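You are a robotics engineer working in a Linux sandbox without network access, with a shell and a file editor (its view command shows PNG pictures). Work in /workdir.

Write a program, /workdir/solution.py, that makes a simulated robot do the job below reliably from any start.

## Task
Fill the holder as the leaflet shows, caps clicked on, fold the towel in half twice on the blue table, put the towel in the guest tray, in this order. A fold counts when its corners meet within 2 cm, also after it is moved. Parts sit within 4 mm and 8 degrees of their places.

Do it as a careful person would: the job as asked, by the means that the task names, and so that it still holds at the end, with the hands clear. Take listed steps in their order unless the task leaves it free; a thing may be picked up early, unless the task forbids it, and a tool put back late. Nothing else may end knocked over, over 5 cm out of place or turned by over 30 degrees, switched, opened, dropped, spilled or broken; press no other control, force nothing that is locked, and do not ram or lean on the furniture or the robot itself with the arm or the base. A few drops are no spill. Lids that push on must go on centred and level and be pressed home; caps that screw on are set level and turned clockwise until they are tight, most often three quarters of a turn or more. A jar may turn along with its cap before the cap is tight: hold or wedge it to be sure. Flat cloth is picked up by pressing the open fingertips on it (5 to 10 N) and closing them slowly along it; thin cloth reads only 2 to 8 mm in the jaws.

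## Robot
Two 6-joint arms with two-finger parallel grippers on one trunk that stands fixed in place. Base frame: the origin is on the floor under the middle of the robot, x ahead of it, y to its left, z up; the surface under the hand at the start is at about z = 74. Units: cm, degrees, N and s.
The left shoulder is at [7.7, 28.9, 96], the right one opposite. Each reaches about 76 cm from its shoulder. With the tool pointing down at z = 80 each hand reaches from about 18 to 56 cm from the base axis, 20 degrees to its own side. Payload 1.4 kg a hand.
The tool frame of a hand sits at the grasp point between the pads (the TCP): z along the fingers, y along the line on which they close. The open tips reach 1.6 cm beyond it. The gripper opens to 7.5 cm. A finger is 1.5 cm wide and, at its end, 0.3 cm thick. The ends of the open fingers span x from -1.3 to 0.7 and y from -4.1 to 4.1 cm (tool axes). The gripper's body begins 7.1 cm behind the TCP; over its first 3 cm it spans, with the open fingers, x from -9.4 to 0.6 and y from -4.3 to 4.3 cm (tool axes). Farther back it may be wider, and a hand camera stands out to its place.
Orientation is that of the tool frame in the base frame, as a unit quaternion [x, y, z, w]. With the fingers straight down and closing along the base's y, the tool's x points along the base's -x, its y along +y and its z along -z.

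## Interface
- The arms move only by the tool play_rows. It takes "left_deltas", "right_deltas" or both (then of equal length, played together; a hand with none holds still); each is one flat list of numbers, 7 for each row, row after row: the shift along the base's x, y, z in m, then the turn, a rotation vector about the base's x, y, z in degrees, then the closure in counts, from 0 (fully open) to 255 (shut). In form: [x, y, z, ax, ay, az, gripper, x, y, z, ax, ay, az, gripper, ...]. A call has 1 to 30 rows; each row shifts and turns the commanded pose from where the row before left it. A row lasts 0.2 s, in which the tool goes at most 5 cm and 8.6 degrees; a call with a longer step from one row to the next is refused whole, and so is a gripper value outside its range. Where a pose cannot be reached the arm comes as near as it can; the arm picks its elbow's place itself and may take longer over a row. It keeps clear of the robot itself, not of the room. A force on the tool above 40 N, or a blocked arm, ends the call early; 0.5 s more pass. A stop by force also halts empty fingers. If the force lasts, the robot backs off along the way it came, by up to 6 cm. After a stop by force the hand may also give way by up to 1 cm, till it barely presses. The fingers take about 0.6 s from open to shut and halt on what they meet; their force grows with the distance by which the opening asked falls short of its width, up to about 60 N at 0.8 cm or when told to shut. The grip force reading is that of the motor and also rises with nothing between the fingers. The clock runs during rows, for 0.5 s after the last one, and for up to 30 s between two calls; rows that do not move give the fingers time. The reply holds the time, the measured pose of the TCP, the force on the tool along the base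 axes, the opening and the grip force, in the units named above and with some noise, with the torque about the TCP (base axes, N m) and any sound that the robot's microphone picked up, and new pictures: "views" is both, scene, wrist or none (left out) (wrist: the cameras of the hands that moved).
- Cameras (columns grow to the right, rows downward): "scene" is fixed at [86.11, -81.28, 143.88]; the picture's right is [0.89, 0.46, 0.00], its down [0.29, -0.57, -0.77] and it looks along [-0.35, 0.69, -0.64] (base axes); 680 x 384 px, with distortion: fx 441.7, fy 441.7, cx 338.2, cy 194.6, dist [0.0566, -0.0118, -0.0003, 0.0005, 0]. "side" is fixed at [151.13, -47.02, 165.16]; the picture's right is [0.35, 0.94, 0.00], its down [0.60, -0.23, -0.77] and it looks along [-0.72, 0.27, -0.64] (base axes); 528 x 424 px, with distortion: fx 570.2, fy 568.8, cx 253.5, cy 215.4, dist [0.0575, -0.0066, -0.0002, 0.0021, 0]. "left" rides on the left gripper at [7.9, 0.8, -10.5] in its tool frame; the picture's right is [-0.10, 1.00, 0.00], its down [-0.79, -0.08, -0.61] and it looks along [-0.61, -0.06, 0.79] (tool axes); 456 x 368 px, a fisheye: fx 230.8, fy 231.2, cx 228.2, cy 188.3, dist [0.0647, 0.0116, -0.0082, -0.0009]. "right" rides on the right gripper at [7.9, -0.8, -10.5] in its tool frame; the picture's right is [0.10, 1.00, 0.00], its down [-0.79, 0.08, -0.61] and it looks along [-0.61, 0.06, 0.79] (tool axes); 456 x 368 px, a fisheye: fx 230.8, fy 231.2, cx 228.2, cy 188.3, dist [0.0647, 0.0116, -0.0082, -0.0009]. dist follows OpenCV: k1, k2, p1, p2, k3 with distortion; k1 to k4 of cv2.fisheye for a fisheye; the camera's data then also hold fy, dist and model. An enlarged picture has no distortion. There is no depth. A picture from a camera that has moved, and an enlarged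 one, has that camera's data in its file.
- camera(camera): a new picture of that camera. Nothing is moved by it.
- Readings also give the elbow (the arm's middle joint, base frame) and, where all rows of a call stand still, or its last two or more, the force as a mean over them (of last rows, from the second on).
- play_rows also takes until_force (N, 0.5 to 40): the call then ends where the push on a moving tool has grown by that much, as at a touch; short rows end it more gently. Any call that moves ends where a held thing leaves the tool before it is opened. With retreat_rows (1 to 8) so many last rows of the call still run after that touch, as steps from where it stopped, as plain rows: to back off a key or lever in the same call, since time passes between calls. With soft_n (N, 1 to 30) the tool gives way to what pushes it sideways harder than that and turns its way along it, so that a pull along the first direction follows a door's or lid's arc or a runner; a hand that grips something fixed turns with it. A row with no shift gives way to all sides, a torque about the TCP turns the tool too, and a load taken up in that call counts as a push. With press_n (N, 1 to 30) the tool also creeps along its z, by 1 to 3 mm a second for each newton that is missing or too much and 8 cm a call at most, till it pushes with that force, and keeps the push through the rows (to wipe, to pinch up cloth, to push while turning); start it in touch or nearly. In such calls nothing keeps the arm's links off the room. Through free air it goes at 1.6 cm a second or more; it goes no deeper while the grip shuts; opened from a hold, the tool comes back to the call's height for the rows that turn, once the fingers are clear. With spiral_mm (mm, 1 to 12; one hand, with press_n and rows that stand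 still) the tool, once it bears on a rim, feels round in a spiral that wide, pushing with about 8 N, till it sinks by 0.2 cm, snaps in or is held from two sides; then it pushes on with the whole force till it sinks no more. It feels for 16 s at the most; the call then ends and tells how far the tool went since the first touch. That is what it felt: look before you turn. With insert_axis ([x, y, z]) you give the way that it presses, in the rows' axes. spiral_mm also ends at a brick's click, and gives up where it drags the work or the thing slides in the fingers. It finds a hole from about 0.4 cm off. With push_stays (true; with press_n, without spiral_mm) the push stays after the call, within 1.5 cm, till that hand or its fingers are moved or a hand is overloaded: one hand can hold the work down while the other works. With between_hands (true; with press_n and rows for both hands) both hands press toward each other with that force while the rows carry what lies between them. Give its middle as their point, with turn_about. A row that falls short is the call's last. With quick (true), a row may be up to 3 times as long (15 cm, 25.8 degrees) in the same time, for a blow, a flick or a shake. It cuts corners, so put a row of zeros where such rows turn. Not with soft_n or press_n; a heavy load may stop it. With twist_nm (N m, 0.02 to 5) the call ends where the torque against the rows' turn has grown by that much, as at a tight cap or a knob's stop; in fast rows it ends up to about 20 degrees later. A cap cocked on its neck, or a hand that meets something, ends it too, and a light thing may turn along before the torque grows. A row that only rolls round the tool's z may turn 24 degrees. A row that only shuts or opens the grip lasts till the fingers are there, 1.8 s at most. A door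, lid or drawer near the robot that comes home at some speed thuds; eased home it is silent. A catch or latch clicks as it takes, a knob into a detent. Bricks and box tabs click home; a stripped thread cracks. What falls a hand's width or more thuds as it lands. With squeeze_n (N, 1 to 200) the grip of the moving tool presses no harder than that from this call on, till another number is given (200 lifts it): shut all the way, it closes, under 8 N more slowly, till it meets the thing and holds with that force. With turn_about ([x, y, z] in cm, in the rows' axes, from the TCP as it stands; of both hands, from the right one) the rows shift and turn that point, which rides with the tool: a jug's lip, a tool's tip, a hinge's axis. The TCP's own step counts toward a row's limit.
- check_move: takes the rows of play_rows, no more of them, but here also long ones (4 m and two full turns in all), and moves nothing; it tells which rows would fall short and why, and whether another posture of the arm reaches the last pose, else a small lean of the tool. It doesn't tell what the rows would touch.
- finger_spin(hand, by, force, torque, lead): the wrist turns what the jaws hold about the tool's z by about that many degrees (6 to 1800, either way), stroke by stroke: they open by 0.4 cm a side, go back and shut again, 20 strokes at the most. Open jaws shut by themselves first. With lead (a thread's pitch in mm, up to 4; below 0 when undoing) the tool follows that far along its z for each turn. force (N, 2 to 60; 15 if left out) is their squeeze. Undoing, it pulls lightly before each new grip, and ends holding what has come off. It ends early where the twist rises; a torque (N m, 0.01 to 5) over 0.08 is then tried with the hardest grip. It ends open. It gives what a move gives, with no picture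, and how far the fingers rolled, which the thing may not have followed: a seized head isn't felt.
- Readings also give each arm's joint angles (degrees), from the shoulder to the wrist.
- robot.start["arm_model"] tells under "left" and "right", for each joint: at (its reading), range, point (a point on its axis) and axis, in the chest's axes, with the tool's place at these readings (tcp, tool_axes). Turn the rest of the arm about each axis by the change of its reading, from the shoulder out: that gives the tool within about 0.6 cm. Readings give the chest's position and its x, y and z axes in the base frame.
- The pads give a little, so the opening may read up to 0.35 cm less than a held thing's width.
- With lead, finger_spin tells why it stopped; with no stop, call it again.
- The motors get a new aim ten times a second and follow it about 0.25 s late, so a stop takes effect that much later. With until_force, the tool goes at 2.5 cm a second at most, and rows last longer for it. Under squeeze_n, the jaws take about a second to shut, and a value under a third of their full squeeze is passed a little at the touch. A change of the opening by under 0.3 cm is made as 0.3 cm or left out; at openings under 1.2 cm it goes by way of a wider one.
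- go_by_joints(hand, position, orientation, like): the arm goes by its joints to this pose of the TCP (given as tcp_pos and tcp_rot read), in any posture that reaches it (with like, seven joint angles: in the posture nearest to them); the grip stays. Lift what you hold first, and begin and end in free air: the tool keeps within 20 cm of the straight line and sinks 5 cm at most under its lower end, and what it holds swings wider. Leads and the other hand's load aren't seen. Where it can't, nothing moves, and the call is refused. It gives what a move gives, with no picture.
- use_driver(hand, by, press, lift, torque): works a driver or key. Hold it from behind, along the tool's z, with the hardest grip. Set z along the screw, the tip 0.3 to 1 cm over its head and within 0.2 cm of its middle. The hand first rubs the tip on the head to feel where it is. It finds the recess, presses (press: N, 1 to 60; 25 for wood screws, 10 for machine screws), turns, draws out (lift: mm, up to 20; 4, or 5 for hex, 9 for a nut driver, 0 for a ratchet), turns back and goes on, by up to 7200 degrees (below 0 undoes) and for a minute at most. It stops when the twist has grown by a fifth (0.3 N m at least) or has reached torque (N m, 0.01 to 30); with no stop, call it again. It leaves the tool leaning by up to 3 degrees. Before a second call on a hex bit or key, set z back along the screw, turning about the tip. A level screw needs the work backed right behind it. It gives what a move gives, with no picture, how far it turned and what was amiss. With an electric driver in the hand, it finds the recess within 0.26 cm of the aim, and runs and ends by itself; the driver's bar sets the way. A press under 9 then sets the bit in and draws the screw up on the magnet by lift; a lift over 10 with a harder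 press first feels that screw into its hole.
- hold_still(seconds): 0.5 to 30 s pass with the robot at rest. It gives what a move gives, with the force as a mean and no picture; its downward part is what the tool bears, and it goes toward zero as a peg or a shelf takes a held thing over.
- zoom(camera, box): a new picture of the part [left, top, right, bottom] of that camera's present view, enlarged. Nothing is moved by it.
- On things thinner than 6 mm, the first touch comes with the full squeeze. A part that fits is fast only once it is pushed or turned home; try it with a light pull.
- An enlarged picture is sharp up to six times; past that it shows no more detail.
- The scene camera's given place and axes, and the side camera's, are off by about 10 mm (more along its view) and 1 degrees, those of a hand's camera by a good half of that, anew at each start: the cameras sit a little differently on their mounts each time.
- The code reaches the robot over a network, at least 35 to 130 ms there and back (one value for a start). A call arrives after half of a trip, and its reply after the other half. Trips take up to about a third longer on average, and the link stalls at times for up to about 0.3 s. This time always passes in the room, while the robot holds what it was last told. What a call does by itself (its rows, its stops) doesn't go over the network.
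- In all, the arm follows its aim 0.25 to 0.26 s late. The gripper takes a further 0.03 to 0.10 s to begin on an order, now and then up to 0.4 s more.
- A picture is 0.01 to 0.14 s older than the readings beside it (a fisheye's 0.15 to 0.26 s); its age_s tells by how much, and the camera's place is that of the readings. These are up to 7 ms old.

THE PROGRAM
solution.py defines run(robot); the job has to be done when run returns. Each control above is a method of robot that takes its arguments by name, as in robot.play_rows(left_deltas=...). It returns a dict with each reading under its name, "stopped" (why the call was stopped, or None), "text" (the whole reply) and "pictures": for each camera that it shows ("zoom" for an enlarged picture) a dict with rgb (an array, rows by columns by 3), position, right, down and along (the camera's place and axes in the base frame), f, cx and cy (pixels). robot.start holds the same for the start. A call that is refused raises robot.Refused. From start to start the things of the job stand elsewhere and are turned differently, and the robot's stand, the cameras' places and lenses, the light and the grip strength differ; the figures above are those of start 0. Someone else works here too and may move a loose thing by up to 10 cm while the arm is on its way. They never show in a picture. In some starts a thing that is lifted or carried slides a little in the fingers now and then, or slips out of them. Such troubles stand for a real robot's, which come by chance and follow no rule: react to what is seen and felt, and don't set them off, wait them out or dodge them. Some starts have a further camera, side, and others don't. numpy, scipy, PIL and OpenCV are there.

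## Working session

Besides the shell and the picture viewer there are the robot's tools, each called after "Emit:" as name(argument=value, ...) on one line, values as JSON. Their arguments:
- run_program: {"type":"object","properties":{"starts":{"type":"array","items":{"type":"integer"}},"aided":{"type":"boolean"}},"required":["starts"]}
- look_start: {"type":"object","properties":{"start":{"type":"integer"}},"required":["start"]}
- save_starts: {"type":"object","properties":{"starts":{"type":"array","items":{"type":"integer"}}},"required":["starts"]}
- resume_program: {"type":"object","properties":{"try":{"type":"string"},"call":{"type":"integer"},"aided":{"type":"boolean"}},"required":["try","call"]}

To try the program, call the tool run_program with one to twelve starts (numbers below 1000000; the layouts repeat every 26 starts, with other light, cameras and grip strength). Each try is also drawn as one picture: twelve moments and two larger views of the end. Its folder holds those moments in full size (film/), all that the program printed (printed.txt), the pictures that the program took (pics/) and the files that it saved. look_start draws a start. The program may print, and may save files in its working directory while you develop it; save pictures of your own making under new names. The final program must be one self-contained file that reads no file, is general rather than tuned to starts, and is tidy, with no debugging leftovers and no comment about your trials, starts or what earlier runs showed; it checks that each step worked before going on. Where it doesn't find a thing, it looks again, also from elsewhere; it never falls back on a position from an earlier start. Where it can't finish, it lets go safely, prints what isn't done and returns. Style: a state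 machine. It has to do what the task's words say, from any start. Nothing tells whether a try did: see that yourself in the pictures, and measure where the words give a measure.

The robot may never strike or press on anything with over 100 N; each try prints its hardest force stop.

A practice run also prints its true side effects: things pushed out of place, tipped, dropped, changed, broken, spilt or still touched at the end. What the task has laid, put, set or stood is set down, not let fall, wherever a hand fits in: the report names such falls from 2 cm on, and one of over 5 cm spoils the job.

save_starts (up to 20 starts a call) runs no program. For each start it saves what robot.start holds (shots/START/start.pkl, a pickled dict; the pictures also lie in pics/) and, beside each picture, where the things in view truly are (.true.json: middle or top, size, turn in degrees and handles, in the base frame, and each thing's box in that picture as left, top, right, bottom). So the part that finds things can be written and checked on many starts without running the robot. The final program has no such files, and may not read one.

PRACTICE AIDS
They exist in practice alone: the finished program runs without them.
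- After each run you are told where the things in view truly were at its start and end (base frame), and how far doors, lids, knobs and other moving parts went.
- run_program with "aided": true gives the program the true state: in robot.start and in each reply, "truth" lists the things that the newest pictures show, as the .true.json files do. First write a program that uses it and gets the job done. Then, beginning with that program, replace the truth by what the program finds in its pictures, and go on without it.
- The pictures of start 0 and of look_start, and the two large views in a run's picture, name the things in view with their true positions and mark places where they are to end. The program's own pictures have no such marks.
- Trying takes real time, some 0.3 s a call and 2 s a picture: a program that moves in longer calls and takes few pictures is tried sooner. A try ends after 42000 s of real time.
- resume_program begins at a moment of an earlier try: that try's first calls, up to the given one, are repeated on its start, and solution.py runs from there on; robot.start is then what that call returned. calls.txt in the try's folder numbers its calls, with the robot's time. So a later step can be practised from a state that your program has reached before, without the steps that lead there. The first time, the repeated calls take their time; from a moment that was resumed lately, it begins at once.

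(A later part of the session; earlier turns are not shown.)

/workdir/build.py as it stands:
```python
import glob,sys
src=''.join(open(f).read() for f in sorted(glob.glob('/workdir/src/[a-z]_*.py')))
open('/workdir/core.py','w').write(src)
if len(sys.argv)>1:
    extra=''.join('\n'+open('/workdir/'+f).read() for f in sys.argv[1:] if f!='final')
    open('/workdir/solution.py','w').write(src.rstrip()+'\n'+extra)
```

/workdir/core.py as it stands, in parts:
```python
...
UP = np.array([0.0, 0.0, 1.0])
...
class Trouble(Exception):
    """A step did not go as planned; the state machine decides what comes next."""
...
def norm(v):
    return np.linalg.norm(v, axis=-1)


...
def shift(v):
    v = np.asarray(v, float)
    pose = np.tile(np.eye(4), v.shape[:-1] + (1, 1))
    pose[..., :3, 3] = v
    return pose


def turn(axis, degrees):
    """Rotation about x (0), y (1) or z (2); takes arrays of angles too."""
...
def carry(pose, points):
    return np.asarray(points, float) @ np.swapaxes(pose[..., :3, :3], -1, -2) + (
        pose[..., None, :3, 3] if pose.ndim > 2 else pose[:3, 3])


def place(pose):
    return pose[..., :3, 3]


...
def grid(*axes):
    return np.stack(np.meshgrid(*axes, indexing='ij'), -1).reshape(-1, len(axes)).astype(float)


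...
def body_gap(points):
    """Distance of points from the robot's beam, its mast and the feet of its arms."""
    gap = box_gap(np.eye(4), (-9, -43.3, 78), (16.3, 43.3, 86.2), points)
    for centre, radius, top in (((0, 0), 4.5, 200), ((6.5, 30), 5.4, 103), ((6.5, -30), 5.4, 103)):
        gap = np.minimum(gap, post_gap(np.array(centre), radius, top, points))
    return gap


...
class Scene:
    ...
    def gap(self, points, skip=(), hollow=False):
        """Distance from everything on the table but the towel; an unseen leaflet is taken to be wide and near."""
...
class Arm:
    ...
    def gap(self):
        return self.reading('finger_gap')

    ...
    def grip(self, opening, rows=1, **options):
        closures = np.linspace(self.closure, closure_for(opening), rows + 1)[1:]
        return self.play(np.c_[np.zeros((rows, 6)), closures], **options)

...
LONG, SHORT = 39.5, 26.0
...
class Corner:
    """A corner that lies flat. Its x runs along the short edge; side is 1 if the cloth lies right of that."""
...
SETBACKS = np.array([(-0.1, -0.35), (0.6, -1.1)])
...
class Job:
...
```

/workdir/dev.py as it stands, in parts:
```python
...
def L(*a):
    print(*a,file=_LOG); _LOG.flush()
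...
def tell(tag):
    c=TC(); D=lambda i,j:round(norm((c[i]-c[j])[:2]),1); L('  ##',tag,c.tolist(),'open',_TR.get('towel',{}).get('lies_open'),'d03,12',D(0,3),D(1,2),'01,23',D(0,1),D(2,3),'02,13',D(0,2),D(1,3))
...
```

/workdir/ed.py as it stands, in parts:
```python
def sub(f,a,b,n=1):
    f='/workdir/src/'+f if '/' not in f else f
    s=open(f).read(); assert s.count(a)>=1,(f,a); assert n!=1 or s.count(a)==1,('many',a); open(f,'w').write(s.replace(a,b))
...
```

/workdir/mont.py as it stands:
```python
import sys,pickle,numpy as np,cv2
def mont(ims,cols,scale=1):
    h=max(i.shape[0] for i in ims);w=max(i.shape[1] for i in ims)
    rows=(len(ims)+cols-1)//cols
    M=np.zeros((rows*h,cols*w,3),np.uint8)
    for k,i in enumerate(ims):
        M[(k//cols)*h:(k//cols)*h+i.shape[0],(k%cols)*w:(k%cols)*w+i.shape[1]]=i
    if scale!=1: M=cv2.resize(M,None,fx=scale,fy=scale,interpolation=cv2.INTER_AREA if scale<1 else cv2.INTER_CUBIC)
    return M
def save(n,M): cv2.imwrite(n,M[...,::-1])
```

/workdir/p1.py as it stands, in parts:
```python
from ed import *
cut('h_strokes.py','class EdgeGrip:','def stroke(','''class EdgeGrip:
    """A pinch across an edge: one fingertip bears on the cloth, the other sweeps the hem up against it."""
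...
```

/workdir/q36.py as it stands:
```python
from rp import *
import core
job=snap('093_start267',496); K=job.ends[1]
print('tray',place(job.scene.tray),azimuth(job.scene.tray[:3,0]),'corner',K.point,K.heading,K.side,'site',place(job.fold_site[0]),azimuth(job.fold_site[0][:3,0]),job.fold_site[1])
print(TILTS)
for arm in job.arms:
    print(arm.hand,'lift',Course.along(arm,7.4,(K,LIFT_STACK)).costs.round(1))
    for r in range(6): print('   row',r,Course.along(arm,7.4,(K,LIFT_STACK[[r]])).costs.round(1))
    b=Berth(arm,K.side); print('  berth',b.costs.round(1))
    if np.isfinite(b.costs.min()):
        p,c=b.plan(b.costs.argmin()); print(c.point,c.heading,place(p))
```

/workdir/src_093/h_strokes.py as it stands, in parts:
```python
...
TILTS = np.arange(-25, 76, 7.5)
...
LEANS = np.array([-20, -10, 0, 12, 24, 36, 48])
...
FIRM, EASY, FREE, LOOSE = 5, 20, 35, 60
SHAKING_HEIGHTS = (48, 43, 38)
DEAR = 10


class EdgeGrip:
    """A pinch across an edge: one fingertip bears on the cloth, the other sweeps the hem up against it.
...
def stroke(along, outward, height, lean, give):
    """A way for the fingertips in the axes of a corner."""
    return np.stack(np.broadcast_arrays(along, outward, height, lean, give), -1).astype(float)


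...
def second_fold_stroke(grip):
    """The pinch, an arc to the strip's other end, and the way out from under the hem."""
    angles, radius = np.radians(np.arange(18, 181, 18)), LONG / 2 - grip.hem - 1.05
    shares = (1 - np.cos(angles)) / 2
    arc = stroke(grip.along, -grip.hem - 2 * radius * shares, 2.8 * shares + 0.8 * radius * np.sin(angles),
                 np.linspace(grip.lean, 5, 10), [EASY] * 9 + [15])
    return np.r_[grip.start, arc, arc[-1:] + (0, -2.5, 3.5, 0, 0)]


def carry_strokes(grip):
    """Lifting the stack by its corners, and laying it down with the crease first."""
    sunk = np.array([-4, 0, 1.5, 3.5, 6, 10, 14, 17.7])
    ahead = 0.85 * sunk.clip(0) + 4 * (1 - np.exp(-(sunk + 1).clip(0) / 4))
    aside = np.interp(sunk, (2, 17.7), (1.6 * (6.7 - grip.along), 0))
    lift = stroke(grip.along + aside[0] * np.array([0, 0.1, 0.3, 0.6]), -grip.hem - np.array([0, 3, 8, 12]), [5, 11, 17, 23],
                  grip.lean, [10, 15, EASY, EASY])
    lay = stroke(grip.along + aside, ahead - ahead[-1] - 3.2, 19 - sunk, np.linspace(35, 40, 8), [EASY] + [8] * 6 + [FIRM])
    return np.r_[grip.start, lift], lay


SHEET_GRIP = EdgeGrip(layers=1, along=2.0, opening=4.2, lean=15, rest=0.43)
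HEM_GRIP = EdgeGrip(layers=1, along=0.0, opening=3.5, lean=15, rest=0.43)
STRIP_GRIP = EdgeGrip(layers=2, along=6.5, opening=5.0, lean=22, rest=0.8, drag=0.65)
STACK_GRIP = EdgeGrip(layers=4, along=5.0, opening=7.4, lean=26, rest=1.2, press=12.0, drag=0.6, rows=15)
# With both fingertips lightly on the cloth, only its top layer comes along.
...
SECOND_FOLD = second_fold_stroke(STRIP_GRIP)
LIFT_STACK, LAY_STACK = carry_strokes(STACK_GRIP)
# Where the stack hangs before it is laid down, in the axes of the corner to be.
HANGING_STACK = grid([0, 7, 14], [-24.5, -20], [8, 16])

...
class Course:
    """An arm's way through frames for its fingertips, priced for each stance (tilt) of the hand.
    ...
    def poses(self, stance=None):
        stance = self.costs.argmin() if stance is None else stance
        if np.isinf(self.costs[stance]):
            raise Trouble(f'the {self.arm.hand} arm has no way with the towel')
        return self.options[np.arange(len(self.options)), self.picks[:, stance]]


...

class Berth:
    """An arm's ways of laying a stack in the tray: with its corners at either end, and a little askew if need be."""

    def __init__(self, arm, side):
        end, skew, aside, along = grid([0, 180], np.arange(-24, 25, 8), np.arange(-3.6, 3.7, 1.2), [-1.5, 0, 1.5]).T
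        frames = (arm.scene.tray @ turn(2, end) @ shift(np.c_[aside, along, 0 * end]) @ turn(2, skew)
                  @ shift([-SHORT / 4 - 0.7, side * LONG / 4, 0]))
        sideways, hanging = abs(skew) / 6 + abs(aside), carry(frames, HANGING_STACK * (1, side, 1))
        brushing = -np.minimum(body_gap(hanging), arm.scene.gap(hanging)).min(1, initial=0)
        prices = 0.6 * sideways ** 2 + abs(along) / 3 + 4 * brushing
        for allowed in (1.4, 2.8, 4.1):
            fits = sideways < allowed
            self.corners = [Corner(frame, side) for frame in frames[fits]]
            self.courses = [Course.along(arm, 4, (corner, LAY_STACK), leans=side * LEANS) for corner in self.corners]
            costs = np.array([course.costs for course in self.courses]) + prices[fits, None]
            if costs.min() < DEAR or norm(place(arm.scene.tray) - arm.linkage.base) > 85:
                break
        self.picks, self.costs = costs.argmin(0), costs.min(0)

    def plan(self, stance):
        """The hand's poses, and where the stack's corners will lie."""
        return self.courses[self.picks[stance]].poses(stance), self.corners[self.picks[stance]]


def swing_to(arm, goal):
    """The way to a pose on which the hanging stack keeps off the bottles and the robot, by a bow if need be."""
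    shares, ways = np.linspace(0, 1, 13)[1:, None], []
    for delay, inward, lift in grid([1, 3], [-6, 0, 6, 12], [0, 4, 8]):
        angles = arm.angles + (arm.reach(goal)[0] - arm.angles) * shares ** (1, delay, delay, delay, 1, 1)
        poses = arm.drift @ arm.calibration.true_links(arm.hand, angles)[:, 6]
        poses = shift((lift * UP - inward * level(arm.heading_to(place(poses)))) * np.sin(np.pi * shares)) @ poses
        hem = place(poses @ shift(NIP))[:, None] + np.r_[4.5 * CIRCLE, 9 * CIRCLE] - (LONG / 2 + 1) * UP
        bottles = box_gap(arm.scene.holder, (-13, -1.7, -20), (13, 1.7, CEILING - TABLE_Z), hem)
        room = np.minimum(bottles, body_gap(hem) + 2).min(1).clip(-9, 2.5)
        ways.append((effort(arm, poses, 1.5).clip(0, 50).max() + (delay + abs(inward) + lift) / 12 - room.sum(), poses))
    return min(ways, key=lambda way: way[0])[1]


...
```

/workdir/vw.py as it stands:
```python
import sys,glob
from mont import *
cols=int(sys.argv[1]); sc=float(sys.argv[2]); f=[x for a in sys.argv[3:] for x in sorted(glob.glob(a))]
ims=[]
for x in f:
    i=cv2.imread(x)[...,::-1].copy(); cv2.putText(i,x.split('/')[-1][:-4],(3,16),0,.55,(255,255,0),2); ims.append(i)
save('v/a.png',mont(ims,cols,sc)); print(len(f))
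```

Emit:
resume_program(try="093_start258", call=446, aided=true)

```text
start 258: the program ran to its end; ended at 811 s after 20 calls; force stops 0; side effects: none; picture: runs/110_start258/film.png
truly, at the start (base frame, cm): mini shampoo bottle middle [36.0, 27.1, 77.6], turned -161.0 degrees; mini hair oil bottle middle [55.2, 32.0, 77.6], turned 50.0 degrees; mini body wash bottle middle [47.2, 36.0, 77.6], turned -162.0 degrees; mini lotion bottle middle [24.9, 16.7, 77.6], turned 35.0 degrees; talc shaker middle [39.7, 17.7, 77.3], turned 35.0 degrees; bottle cap middle [28.6, 31.1, 74.8], turned 89.0 degrees; bottle cap middle [39.4, 36.9, 74.8], turned 35.0 degrees; bottle cap middle [33.8, 20.6, 74.8], turned -89.0 degrees; towel middle [34.3, 1.2, 76.4], its own corners [[33.6, 10.9, 74.3], [30.6, -2.7, 74.3], [28.6, -3.2, 76.9], [39.6, 12.1, 74.8]], 23% lying open; blue table top [49.0, -2.0, 74.0], turned -90.0 degrees; tray top [35.8, -34.6, 74.5], turned -117.0 degrees; bottle holder middle [47.5, -2.0, 75.2], turned -90.0 degrees; guest tray middle [35.8, -34.6, 75.4], turned -117.0 degrees
truly, at the end (base frame, cm): mini shampoo bottle middle [47.4, 9.3, 78.4], turned 118.0 degrees; mini hair oil bottle middle [47.5, 3.7, 78.4], turned -14.0 degrees; mini body wash bottle middle [47.4, -1.9, 78.4], turned 121.0 degrees; mini lotion bottle middle [47.5, -7.7, 78.4], turned 23.0 degrees; talc shaker middle [47.6, -13.1, 78.1], turned 78.0 degrees; bottle cap middle [47.5, 3.7, 81.9], turned 159.0 degrees; bottle cap middle [47.4, -1.9, 81.9], turned -14.0 degrees; bottle cap middle [47.4, 9.3, 81.9], turned 151.0 degrees; bottle cap middle [47.5, -7.7, 81.9], turned -113.0 degrees; towel middle [36.6, -34.4, 75.7], its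 own corners [[32.1, -24.5, 76.5], [32.4, -24.7, 74.8], [31.4, -24.2, 75.2], [30.8, -23.9, 75.7]], 27% lying open; blue table top [49.0, -2.0, 74.0], turned -90.0 degrees; tray top [35.8, -34.6, 74.5], turned -117.0 degrees; guest tray middle [35.8, -34.6, 75.4], turned -117.0 degrees
258 along=3.2
0 1.7/1.4 a [0.  0.  0.3] bcd [-0.1 -0.2  1.2] [0.1 0.1 1.9] [-0.  -1.6  2.2]
right gap 1.26 nip [ 2.7 -0.8  0.2]
p 1.1/1.2 a [1.1 0.4 0.2] bcd [-0.2  0.5  0.7] [0.1 1.2 1.3] [-0.7  0.4  4.2]
tilt -10.0
l 2.2/1.7 a [ 0.  -1.8  1.7] bcd [-0.4  0.3  2.8] [0.  0.9 3.3] [-0.3 -1.3  6.5]
F 1.4/1.8 a [-0.9 -0.7  0.8] bcd [0.  1.1 1.2] [0.  1.8 1.7] [-0.   0.4  2.5]
```

Emit:
resume_program(try="093_start258", call=446, aided=true)

```text
start 258: the program ran to its end; ended at 812 s after 20 calls; force stops 0; side effects: none; picture: runs/111_start258/film.png
truly, at the start (base frame, cm): mini shampoo bottle middle [36.0, 27.1, 77.6], turned -161.0 degrees; mini hair oil bottle middle [55.2, 32.0, 77.6], turned 50.0 degrees; mini body wash bottle middle [47.2, 36.0, 77.6], turned -162.0 degrees; mini lotion bottle middle [24.9, 16.7, 77.6], turned 35.0 degrees; talc shaker middle [39.7, 17.7, 77.3], turned 35.0 degrees; bottle cap middle [28.6, 31.1, 74.8], turned 89.0 degrees; bottle cap middle [39.4, 36.9, 74.8], turned 35.0 degrees; bottle cap middle [33.8, 20.6, 74.8], turned -89.0 degrees; towel middle [34.3, 1.2, 76.4], its own corners [[33.6, 10.9, 74.3], [30.6, -2.7, 74.3], [28.6, -3.2, 76.9], [39.6, 12.1, 74.8]], 23% lying open; blue table top [49.0, -2.0, 74.0], turned -90.0 degrees; tray top [35.8, -34.6, 74.5], turned -117.0 degrees; bottle holder middle [47.5, -2.0, 75.2], turned -90.0 degrees; guest tray middle [35.8, -34.6, 75.4], turned -117.0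 degrees
truly, at the end (base frame, cm): mini shampoo bottle middle [47.4, 9.3, 78.4], turned 118.0 degrees; mini hair oil bottle middle [47.5, 3.7, 78.4], turned -14.0 degrees; mini body wash bottle middle [47.4, -1.9, 78.4], turned 121.0 degrees; mini lotion bottle middle [47.5, -7.7, 78.4], turned 23.0 degrees; talc shaker middle [47.6, -13.1, 78.1], turned 78.0 degrees; bottle cap middle [47.5, 3.7, 81.9], turned 159.0 degrees; bottle cap middle [47.4, -1.9, 81.9], turned -14.0 degrees; bottle cap middle [47.4, 9.3, 81.9], turned 151.0 degrees; bottle cap middle [47.5, -7.7, 81.9], turned -113.0 degrees; towel middle [37.2, -34.7, 75.6], its own corners [[33.0, -25.1, 76.5], [32.0, -24.6, 74.8], [31.9, -24.5, 75.4], [31.5, -24.7, 76.2]], 26% lying open; blue table top [49.0, -2.0, 74.0], turned -90.0 degrees; tray top [35.8, -34.6, 74.5], turned -117.0 degrees; guest tray middle [35.8, -34.6, 75.4], turned -117.0 degrees
258 along=3.2,op=6.5
0 1.7/1.4 a [0.  0.  0.3] bcd [-0.1 -0.2  1.2] [0.1 0.1 1.9] [-0.  -1.6  2.2]
right gap 1.17 nip [ 2.6 -0.7  0.2]
p 1.4/1.5 a [1.3 0.6 0.2] bcd [-0.2  1.1  1.7] [-0.3  1.   4. ] [-0.8 -0.3  3.5]
tilt -10.0
l 1.5/1.8 a [-0.1 -1.8  1.8] bcd [-0.1  0.3  3.7] [ 0.4 -0.2  6. ] [-0.1 -1.5  5.3]
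F 1.6/1.3 a [-0.8 -0.3  0.8] bcd [-0.   0.1  1.4] [0.3 0.4 2.2] [-0.  -1.1  2.5]
```

Emit:
resume_program(try="093_start258", call=446, aided=true)

```text
start 258: the program ran to its end; ended at 809 s after 21 calls; force stops 0; side effects: none; picture: runs/112_start258/film.png
truly, at the start (base frame, cm): mini shampoo bottle middle [36.0, 27.1, 77.6], turned -161.0 degrees; mini hair oil bottle middle [55.2, 32.0, 77.6], turned 50.0 degrees; mini body wash bottle middle [47.2, 36.0, 77.6], turned -162.0 degrees; mini lotion bottle middle [24.9, 16.7, 77.6], turned 35.0 degrees; talc shaker middle [39.7, 17.7, 77.3], turned 35.0 degrees; bottle cap middle [28.6, 31.1, 74.8], turned 89.0 degrees; bottle cap middle [39.4, 36.9, 74.8], turned 35.0 degrees; bottle cap middle [33.8, 20.6, 74.8], turned -89.0 degrees; towel middle [34.3, 1.2, 76.4], its own corners [[33.6, 10.9, 74.3], [30.6, -2.7, 74.3], [28.6, -3.2, 76.9], [39.6, 12.1, 74.8]], 23% lying open; blue table top [49.0, -2.0, 74.0], turned -90.0 degrees; tray top [35.8, -34.6, 74.5], turned -117.0 degrees; bottle holder middle [47.5, -2.0, 75.2], turned -90.0 degrees; guest tray middle [35.8, -34.6, 75.4], turned -117.0 degrees
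truly, at the end (base frame, cm): mini shampoo bottle middle [47.4, 9.3, 78.4], turned 118.0 degrees; mini hair oil bottle middle [47.5, 3.7, 78.4], turned -14.0 degrees; mini body wash bottle middle [47.4, -1.9, 78.4], turned 121.0 degrees; mini lotion bottle middle [47.5, -7.7, 78.4], turned 23.0 degrees; talc shaker middle [47.6, -13.1, 78.1], turned 78.0 degrees; bottle cap middle [47.5, 3.7, 81.9], turned 159.0 degrees; bottle cap middle [47.4, -1.9, 81.9], turned -14.0 degrees; bottle cap middle [47.4, 9.3, 81.9], turned 151.0 degrees; bottle cap middle [47.5, -7.7, 81.9], turned -113.0 degrees; towel middle [36.6, -34.7, 76.1], its own corners [[33.4, -25.3, 77.4], [33.0, -25.3, 74.8], [32.9, -24.9, 76.3], [32.2, -24.9, 77.2]], 24% lying open; blue table top [49.0, -2.0, 74.0], turned -90.0 degrees; tray top [35.8, -34.6, 74.5], turned -117.0 degrees; guest tray middle [35.8, -34.6, 75.4], turned -117.0 degrees
258 along=3.2,op=6.5,runup=15.5,hang=70,down=45
0 1.7/1.4 a [0.  0.  0.3] bcd [-0.1 -0.2  1.2] [0.1 0.1 1.9] [-0.  -1.6  2.2]
right gap 1.17 nip [ 2.3 -1.9  1. ]
p 1.3/1.4 a [ 0.6 -1.   1. ] bcd [0.2 0.7 2.2] [0.4 0.5 4.9] [-0.1 -0.7  4.3]
tilt -2.5
l 1.5/1.6 a [ 0.1 -3.   1.6] bcd [0.  0.9 3.2] [0.8 0.6 5.9] [-0.  -0.7  5.3]
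F 1.3/0.9 a [-0.7 -1.5  0.8] bcd [-0.3  0.3  2.3] [0.  0.9 3.2] [-0.2 -0.4  3.4]
```

Emit:
resume_program(try="093_start258", call=446, aided=true)

```text
start 258: the program ran to its end; ended at 809 s after 21 calls; force stops 0; side effects: none; picture: runs/113_start258/film.png
truly, at the start (base frame, cm): mini shampoo bottle middle [36.0, 27.1, 77.6], turned -161.0 degrees; mini hair oil bottle middle [55.2, 32.0, 77.6], turned 50.0 degrees; mini body wash bottle middle [47.2, 36.0, 77.6], turned -162.0 degrees; mini lotion bottle middle [24.9, 16.7, 77.6], turned 35.0 degrees; talc shaker middle [39.7, 17.7, 77.3], turned 35.0 degrees; bottle cap middle [28.6, 31.1, 74.8], turned 89.0 degrees; bottle cap middle [39.4, 36.9, 74.8], turned 35.0 degrees; bottle cap middle [33.8, 20.6, 74.8], turned -89.0 degrees; towel middle [34.3, 1.2, 76.4], its own corners [[33.6, 10.9, 74.3], [30.6, -2.7, 74.3], [28.6, -3.2, 76.9], [39.6, 12.1, 74.8]], 23% lying open; blue table top [49.0, -2.0, 74.0], turned -90.0 degrees; tray top [35.8, -34.6, 74.5], turned -117.0 degrees; bottle holder middle [47.5, -2.0, 75.2], turned -90.0 degrees; guest tray middle [35.8, -34.6, 75.4], turned -117.0 degrees
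truly, at the end (base frame, cm): mini shampoo bottle middle [47.4, 9.3, 78.4], turned 118.0 degrees; mini hair oil bottle middle [47.5, 3.7, 78.4], turned -14.0 degrees; mini body wash bottle middle [47.4, -1.9, 78.4], turned 121.0 degrees; mini lotion bottle middle [47.5, -7.7, 78.4], turned 23.0 degrees; talc shaker middle [47.6, -13.1, 78.1], turned 78.0 degrees; bottle cap middle [47.5, 3.7, 81.9], turned 159.0 degrees; bottle cap middle [47.4, -1.9, 81.9], turned -14.0 degrees; bottle cap middle [47.4, 9.3, 81.9], turned 151.0 degrees; bottle cap middle [47.5, -7.7, 81.9], turned -113.0 degrees; towel middle [36.2, -34.4, 76.4], its own corners [[33.8, -25.1, 77.6], [33.1, -26.2, 74.8], [32.8, -24.9, 76.5], [32.1, -24.9, 77.1]], 22% lying open; blue table top [49.0, -2.0, 74.0], turned -90.0 degrees; tray top [35.8, -34.6, 74.5], turned -117.0 degrees; guest tray middle [35.8, -34.6, 75.4], turned -117.0 degrees
258 along=3.2,op=6.5,runup=12,hang=70,down=45
0 1.7/1.4 a [0.  0.  0.3] bcd [-0.1 -0.2  1.2] [0.1 0.1 1.9] [-0.  -1.6  2.2]
right gap 1.14 nip [ 2.5 -2.   1. ]
p 1.7/1.4 a [ 0.8 -1.1  1.1] bcd [0.1 0.6 2.4] [0.3 0.9 3.3] [-0.3 -0.7  4.3]
tilt -2.5
l 1.6/1.4 a [-0.1 -3.4  1.9] bcd [-0.2  0.8  3.3] [0.2 1.  4.6] [-0.2 -0.6  5.7]
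F 1.7/1.6 a [ 0.1 -2.   0.8] bcd [-1.   0.9  2.5] [-0.7  1.5  3.1] [-1.3 -0.1  3.6]
```

```bash
cd /workdir && python vw.py 4 .55 'runs/11[0-3]*/z*laid*' 'runs/11[0-3]*/z*free*'; ls runs/112*/film; grep -h "take_hold\|nip_hem" runs/11[1-3]*/log.txt | cut -c1-220
```

```text
8
00_773s.png
01_773s.png
02_773s.png
03_796s.png
04_796s.png
05_796s.png
06_796s.png
07_796s.png
08_796s.png
09_809s.png
10_809s.png
11_809s.png
451 t780 take_hold>hover>line 4  r [28.66 -7.11 80.79] F[ 0.5 -0.2  0.3] gap 6.54/0.0 
452 t782 take_hold>hover>approach 4  r [28.46 -7.02 78.7 ] F[ 0.4 -0.4 -0.2] gap 6.54/0.1 
453 t783 take_hold>take_hold>take_hold 6 {'squeeze_n': 200} r [28.28 -6.9  76.32] F[-0.6  1.  13.8] gap 6.51/0.0 
454 t787 take_hold>take_hold>take_hold 16  r [28.45 -8.96 76.15] F[ 0.5 -1.9 15.3] gap 1.17/52.7 
      nip_hem ## op 6.5 right calls 6 gap 1.17 52.7 stray [-0.1  0.3] nip [ 3.3 -1.2  0.2] tilt -10 side -1 {0: [1.2, -0.3, 3.5], 1: [2.0, 0.0, 0.2], 2: [1.8, 1.1, 1.7], 3: [1.7, 1.0, 4.0]}
451 t777 take_hold>hover>line 4  r [28.09 -6.75 81.18] F[0.3 0.  0.8] gap 6.54/0.0 
452 t779 take_hold>hover>approach 4  r [27.75 -6.76 79.01] F[ 0.  -0.7  0. ] gap 6.54/0.1 
453 t781 take_hold>take_hold>take_hold 6 {'squeeze_n': 200} r [27.66 -6.5  76.58] F[-0.8  1.2 12.4] gap 6.54/0.0 
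454 t784 take_hold>take_hold>take_hold 16  r [27.99 -7.2  77.43] F[0.6 0.3 1.3] gap 1.89/4.0 stopped in row 14 (right hand): the held thing left the tool; the commanded right hand out of reach, approached as far as the a
455 t786 take_hold>take_hold>take_hold 1  r [28.01 -7.09 77.45] F[-0.7 -0.5  4.2] gap 1.17/52.7 
      nip_hem ## op 6.5 right calls 7 gap 1.17 52.7 stray [-0.1  0.2] nip [ 3.3 -2.4  1. ] tilt -3 side -1 {0: [1.5, -2.2, 4.3], 1: [1.6, -1.5, 1.0], 2: [1.8, -0.8, 2.2], 3: [2.0, -1.0, 4.9]}
451 t778 take_hold>hover>line 4  r [28.08 -6.78 81.17] F[ 0.5 -0.2  0.3] gap 6.54/0.0 
452 t779 take_hold>hover>approach 4  r [27.84 -6.82 79.01] F[ 0.  -1.  -0.4] gap 6.54/0.1 
453 t781 take_hold>take_hold>take_hold 6 {'squeeze_n': 200} r [27.75 -6.63 76.57] F[-0.9  1.3 14.4] gap 6.54/0.0 
454 t785 take_hold>take_hold>take_hold 16  r [28.03 -7.   77.43] F[0.6 0.3 1.3] gap 1.83/4.4 stopped in row 14 (right hand): the held thing left the tool; the commanded right hand out of reach, approached as far as the a
455 t786 take_hold>take_hold>take_hold 1  r [28.21 -6.93 77.48] F[ 0.  -1.1  4.7] gap 1.14/54.9 
      nip_hem ## op 6.5 right calls 7 gap 1.14 54.9 stray [-0.   0.3] nip [ 3.5 -2.5  1. ] tilt -3 side -1 {0: [1.5, -2.3, 4.3], 1: [1.8, -1.6, 1.1], 2: [1.9, -1.0, 2.4], 3: [2.2, -0.7, 3.3]}
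```

View /workdir/v/a.png

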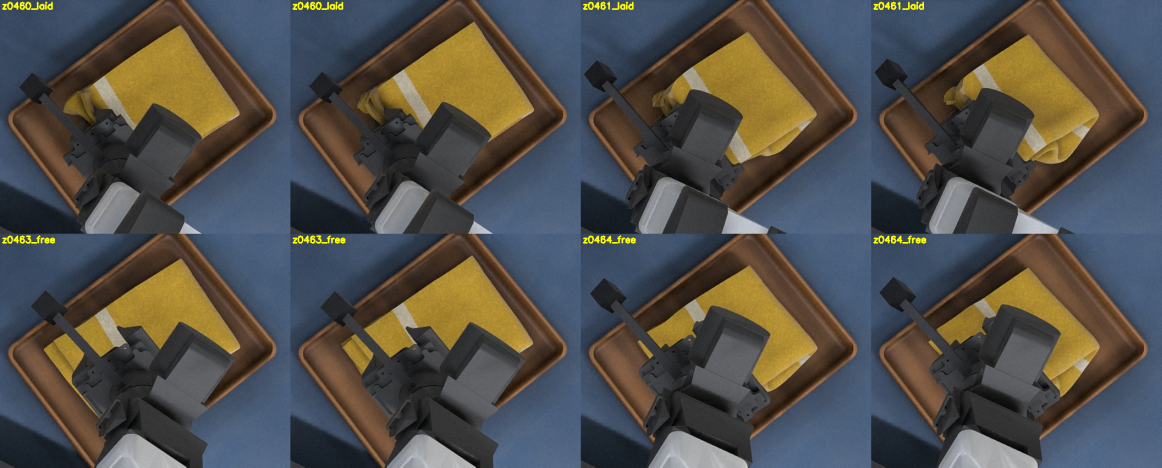

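```bash
cd /workdir && cp -r src src_113
python - <<'E'
from ed import *
cut('h_strokes.py','def carry_strokes(grip):','SHEET_GRIP =','''def stack_lifting_stroke(grip):
    """The stack is held close by its corners, which keeps them together, so it hangs askew."""
    return np.r_[grip.start, stroke(grip.along + np.array([0, 0.6, 1.7, 3.4]), -grip.hem - np.array([0, 3, 8, 12]),
                                    [5, 11, 18, 25], grip.lean, [10, 15, EASY, EASY])]


def stack_laying_stroke(run_up):
    """Laying the stack down with the crease first. With a run-up shorter than itself it lies less smoothly."""
    rest = np.array([1, 0.955, 0.85, 0.715, 0.57, 0.36, 0.17, 0])
    return stroke(STACK_GRIP.along + np.minimum(6.4 * rest, 5.6), -2 - run_up * rest, [25.5, 21.5, 19.5, 17, 14, 9.5, 5.2, 1.3],
                  np.linspace(35, 40, 8), [EASY] + [8] * 6 + [FIRM])


''')
sub('h_strokes.py','along=5.0, opening=7.4, lean=26','along=3.2, opening=6.5, lean=26')
sub('h_strokes.py','LIFT_STACK, LAY_STACK = carry_strokes(STACK_GRIP)','LIFT_STACK = stack_lifting_stroke(STACK_GRIP)')
sub('h_strokes.py','grid([0, 7, 14], [-24.5, -20], [8, 16])','grid([0, 8, 16], [-24.5, -20], [8, 16])')
cut('h_strokes.py','class Berth:','def swing_to','''class Berth:
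    """An arm's best way of laying a stack in the tray, for each stance; off the middle or a little askew if need be."""

    def __init__(self, arm, side):
        end, skew, aside, along, cut = grid([0, 180], np.arange(-24, 25, 8), np.arange(-3.6, 3.7, 1.2),
                                            [-1.2, 0, 1.2, 2.4], [0, 2, 4, 7]).T
        frames = (arm.scene.tray @ turn(2, end) @ shift(np.c_[aside, side * along, 0 * end]) @ turn(2, skew)
                  @ shift([-SHORT / 4, side * LONG / 4, 0]))
        hanging = carry(frames, HANGING_STACK * (1, side, 1))
        brushing = -np.minimum(body_gap(hanging), arm.scene.gap(hanging)).min(1, initial=0)
        prices = 0.6 * (abs(skew) / 6 + abs(aside)) ** 2 + 0.3 * along ** 2 + 0.6 * cut ** 2 + 4 * brushing
        self.costs, self.ways = np.full(len(TILTS), np.inf), {}
        for index in np.argsort(prices):
            if prices[index] > self.costs.min():
                break
            corner, rows = Corner(frames[index], side), stack_laying_stroke(20 - cut[index])
            if norm(place(corner.frames(rows)) - arm.linkage.base).max() < ARM_LENGTH:
                course = Course.along(arm, 4, (corner, rows), leans=side * LEANS)
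                self.ways.update(dict.fromkeys(np.flatnonzero(course.costs + prices[index] < self.costs), (course, corner)))
                self.costs = np.minimum(self.costs, course.costs + prices[index])

    def plan(self, stance):
        """The hand's poses in the stance nearest to this one, and where the stack's corners will lie."""
        if not self.ways:
            raise Trouble('the tray is out of reach')
        stance = np.argmin(self.costs + abs(TILTS - TILTS[stance]))
        course, corner = self.ways[stance]
        return course.poses(stance), corner


''')
sub('h_strokes.py','DEAR = 10\n','DEAR = 10\nARM_LENGTH = 81\n')
E
grep -n "LAY_STACK\|carry_strokes" src/*.py *.py | grep -v "^core\|^solution\|^x[678]" ; grep -n "def angles_for" -A16 src/c_calibration.py; python build.py; sed -i 's/for r in range(6).*//' q36.py; time python q36.py; time python mj.py 7 16 8 4
```

```text
p9.py:5:    c=Course.along(arm,STACK_GRIP,(b,LAY_STACK)); P=c.options[:,5]; a,sl=arm.reach(P)
x2.py:9:    global STACK_GRIP,LIFT_STACK,LAY_STACK
x2.py:12:    LIFT_STACK,LAY_STACK=carry_strokes(STACK_GRIP); LAY_STACK[-1,2]=v['h']; L('  ## VARIANT',{k:float(x) for k,x in v.items()})
x2.py:15:    c=cheapest(Course.along(arm,7,(corner,LIFT_STACK),(home,LAY_STACK),leans=corner.side*LEANS) for arm in job.arms); arm,P=c.arm,c.poses(); n=len(LIFT_STACK)
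x2.py:26:    global STACK_GRIP,LIFT_STACK,LAY_STACK
x4.py:2:    global STACK_GRIP,LIFT_STACK,LAY_STACK
x4.py:10:    LIFT_STACK,LAY_STACK=carry_strokes(g); exec(v.get('code',''),globals())
x4.py:21:    LAY_STACK[:,3]=np.linspace(35,v.get('down',26),8); LAY_STACK[-1,2]=v.get('h',1.3)
x5.py:17:        P=corner.frames(rows+(0,0,0,lean,0))@inverse(corner.frames(LAY_STACK[-1:])[0])@poses[-1]
xv.py:9:    global LIFT_STACK,LAY_STACK
xv.py:10:    STACK_GRIP.__init__(4,along,7.0,(20,28)); LIFT_STACK,LAY_STACK=carry_strokes(STACK_GRIP); L('  ## along',along)
xv.py:17:    poses=Course.along(arm,4,(back,LAY_STACK),leans=c.side*LEANS).poses(stance)
91:    def angles_for(self, hand, pose):
92-        """The joint readings at which the tool truly has this pose, and the slack that they leave."""
93-        linkage = self.linkages[hand]
94-        true, stretch = linkage.solve(inverse(self.base_error(hand)) @ pose)
95-        angles = true - self.joint_errors(hand, linkage.torques(true))
96-        return angles, np.minimum(np.minimum(linkage.slack(angles), linkage.slack(true) + 2), 3 * stretch)
97-
98-    def cameras(self, camera):
99-        """Poses of all shots of a camera, and their motion (shift, spin) for each of its unknowns."""
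100-        values = self.values[self.blocks[camera]]
101-        columns = [np.array(column) for column in zip(*self.shots[camera])]
102-
103-        def hinges(axes, points):
104-            return np.radians(np.concatenate([np.cross(points, axes), axes + 0 * points], -1))
105-
106-        def free(poses):
107-            axes = np.swapaxes(poses[..., :3, :3], -1, -2)
tray [ 75.8  -10.48  74.  ] -35.0 corner [46.37  1.95 74.  ] 28.5892219534759 -1 site [38.28 17.03 74.  ] 29.173483697927452 1
[-25.  -17.5 -10.   -2.5   5.   12.5  20.   27.5  35.   42.5  50.   57.5  65.   72.5]
left lift [65.8 49.2 35.2 23.6 14.5  8.1  4.2  2.7  2.2  2.2  3.4  6.8 12.3 20.1]
  berth [inf inf inf inf inf inf inf inf inf inf inf inf inf inf]
right lift [40.  27.8 18.2 11.   6.4  3.9  2.7  2.3  2.1  2.8  4.   7.3 12.9 20.7]
  berth [69.9 57.  46.1 35.4 28.4 23.5 20.8 20.3 23.  24.1 24.1 26.5 31.6 39. ]
[ 62.15 -14.45  74.  ] -35.0 [[ 78.17  -5.28  99.66]
 [ 77.84  -6.07  95.66]
 [ 76.78  -7.3   93.93]
 [ 74.94  -8.76  91.44]
 [ 72.92 -10.03  88.71]
 [ 69.98 -11.88  84.46]
 [ 67.36 -13.5   80.37]
 [ 65.32 -14.88  76.78]]
7 spread un [-33. -24.] -16 19 [2.3, 2.1] True fold [39. 13.] un [ -9. -27.] -8 1 [(1.2, -1), (2.1, -1)] flip [1.5, inf] r 19.9 27.5 berth [-2.9 -1.2] 0 room 56.5 19s
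16 spread un [ -3.  -31.5] 0 24 [1.5, 1.5] True fold [42. -9.] un [ -6.  -25.5] -8 1 [(1.2, -1), (1.5, -1)] flip [inf, 1.3] r 12.2 27.5 berth [-0.5 -1.2] 0 room 61.4 19s
8 spread un [-15.  -31.5] 0 24 [1.6, 1.4] True fold [42. 11.] un [ -9. -27.] 0 1 [(1.6, 1), (1.4, 1)] flip [1.8, inf] l 6.0 35.0 berth [ 0.7 -0.1] -8 room 2.8 r 14.9 5.0 berth [-0.6  1.5] 156 room -0.4 19s
4 spread un [-18. -24.] -16 16 [2.1, 2.1] True fold [25. 32.] un [-12. -24.] -16 1 [(1.4, 1), (2.1, 1)] flip [1.2, inf] l 4.7 35.0 berth [0.7 0. ] 0 room 53.2 r 18.8 20.0 berth [ 0.7 -1.2] 0 room 52.2 18s
real	0m4.540s
user	0m4.647s
sys	0m0.056s

real	1m29.867s
user	1m27.925s
sys	0m2.116s
```

```bash
cd /workdir && python - <<'E'
from ed import *
sub('h_strokes.py','[0, 2, 4, 7]).T','[0, 1.5, 3, 4.5, 7]).T')
sub('h_strokes.py','0.6 * cut ** 2','0.4 * cut ** 2')
sub('h_strokes.py','LONG / 2 - grip.hem - 1.05','LONG / 2 - grip.hem - 0.8')
E
cat > x9.py <<'E'
_finish=Job.finish
def _fin(self):
    tell('FINISH real %.0f refolds %d unfoldings %d'%(_tm.time()-_T0,self.refolds,len(self.unfoldings)))
    if _tm.time()-_T0>_CAP-700: return _finish(self)
    self.tries=4; self.refolds=-1; self.unfoldings=[]; self.troubles=0; self.laid_at=place(self.scene.tray)+0.8*UP
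    return 'view_towel'
Job.finish=_fin
_CAP=5400
_rng=np.random.default_rng(_START); _SF=SECOND_FOLD.copy(); _fl=fold_lengthwise
def fold_lengthwise(*a):
    global STACK_GRIP,LIFT_STACK
    op,sh=[6.5,6.5,7.4,5.8][_rng.integers(4)],[0,.5][_rng.integers(2)]
    STACK_GRIP=EdgeGrip(layers=4, along=3.2, opening=op, lean=26, rest=1.2, press=12.0, drag=0.6, rows=15); LIFT_STACK=stack_lifting_stroke(STACK_GRIP)
    SETBACKS[:,1]=-.35+sh,-1.1-sh
    SECOND_FOLD[:]=_SF; SECOND_FOLD[2:,1]+=((.6 if op>7 else 0)-sh)*np.linspace(0,1.1,len(_SF)-2).clip(0,1)
    L('  ## VARIANT',op,sh); return _fl(*a)
E
python build.py dev.py x9.py && cat x1.py && timeout 500 python mock2.py 058_start107 396 2>&1 | tail -8; python build.py dev.py x9.py; df -h . | tail -1
```

```text
def main(robot):
    job,state=resumed(robot); job.fold_site=None
    job.work('view_towel')
view_towel
view_towel
view_towel
view_towel
shake_out
/dev/vda        252G   40G   42G  50% /
```

```bash
cd /workdir && cat mock2.py | head -40; python build.py dev.py x9.py x1.py && timeout 550 python mock2.py 058_start107 396 2>&1 | tail -12; grep -a "VARIANT\|TROUBLE\|Error" log.txt | head; python build.py dev.py x9.py
```

```text
import sys; src=open('/workdir/mock.py').read().replace("G['run'](R())",'''
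G['keep']=lambda *a:None; G['_TR']['view']=None; G['look_at_tray']=lambda a:None; G['fixed_views']=lambda *a:[]; G['Scene'].tray_moved=lambda *a:False
job,state=G['resumed'](R()); job.link.readings['left_finger_force']=job.link.readings['right_finger_force']=30
site,side=job.fold_site=G['folding_site'](job.arms); print(job.fold_lengthwise())
job.ends=G['Corner'].pair(site)[::side]; print(job.fold_across())
G['TC']=lambda:np.tile(job.ends[1].point,(4,1)); G['Job'].look_at_towel=lambda s:s.towel
print(job.stow()); print(job.finish()); job.tips=job.towel.tips(); print(job.spread_out())
'''); exec(src)
view_towel
view_towel
view_towel
view_towel
shake_out
```

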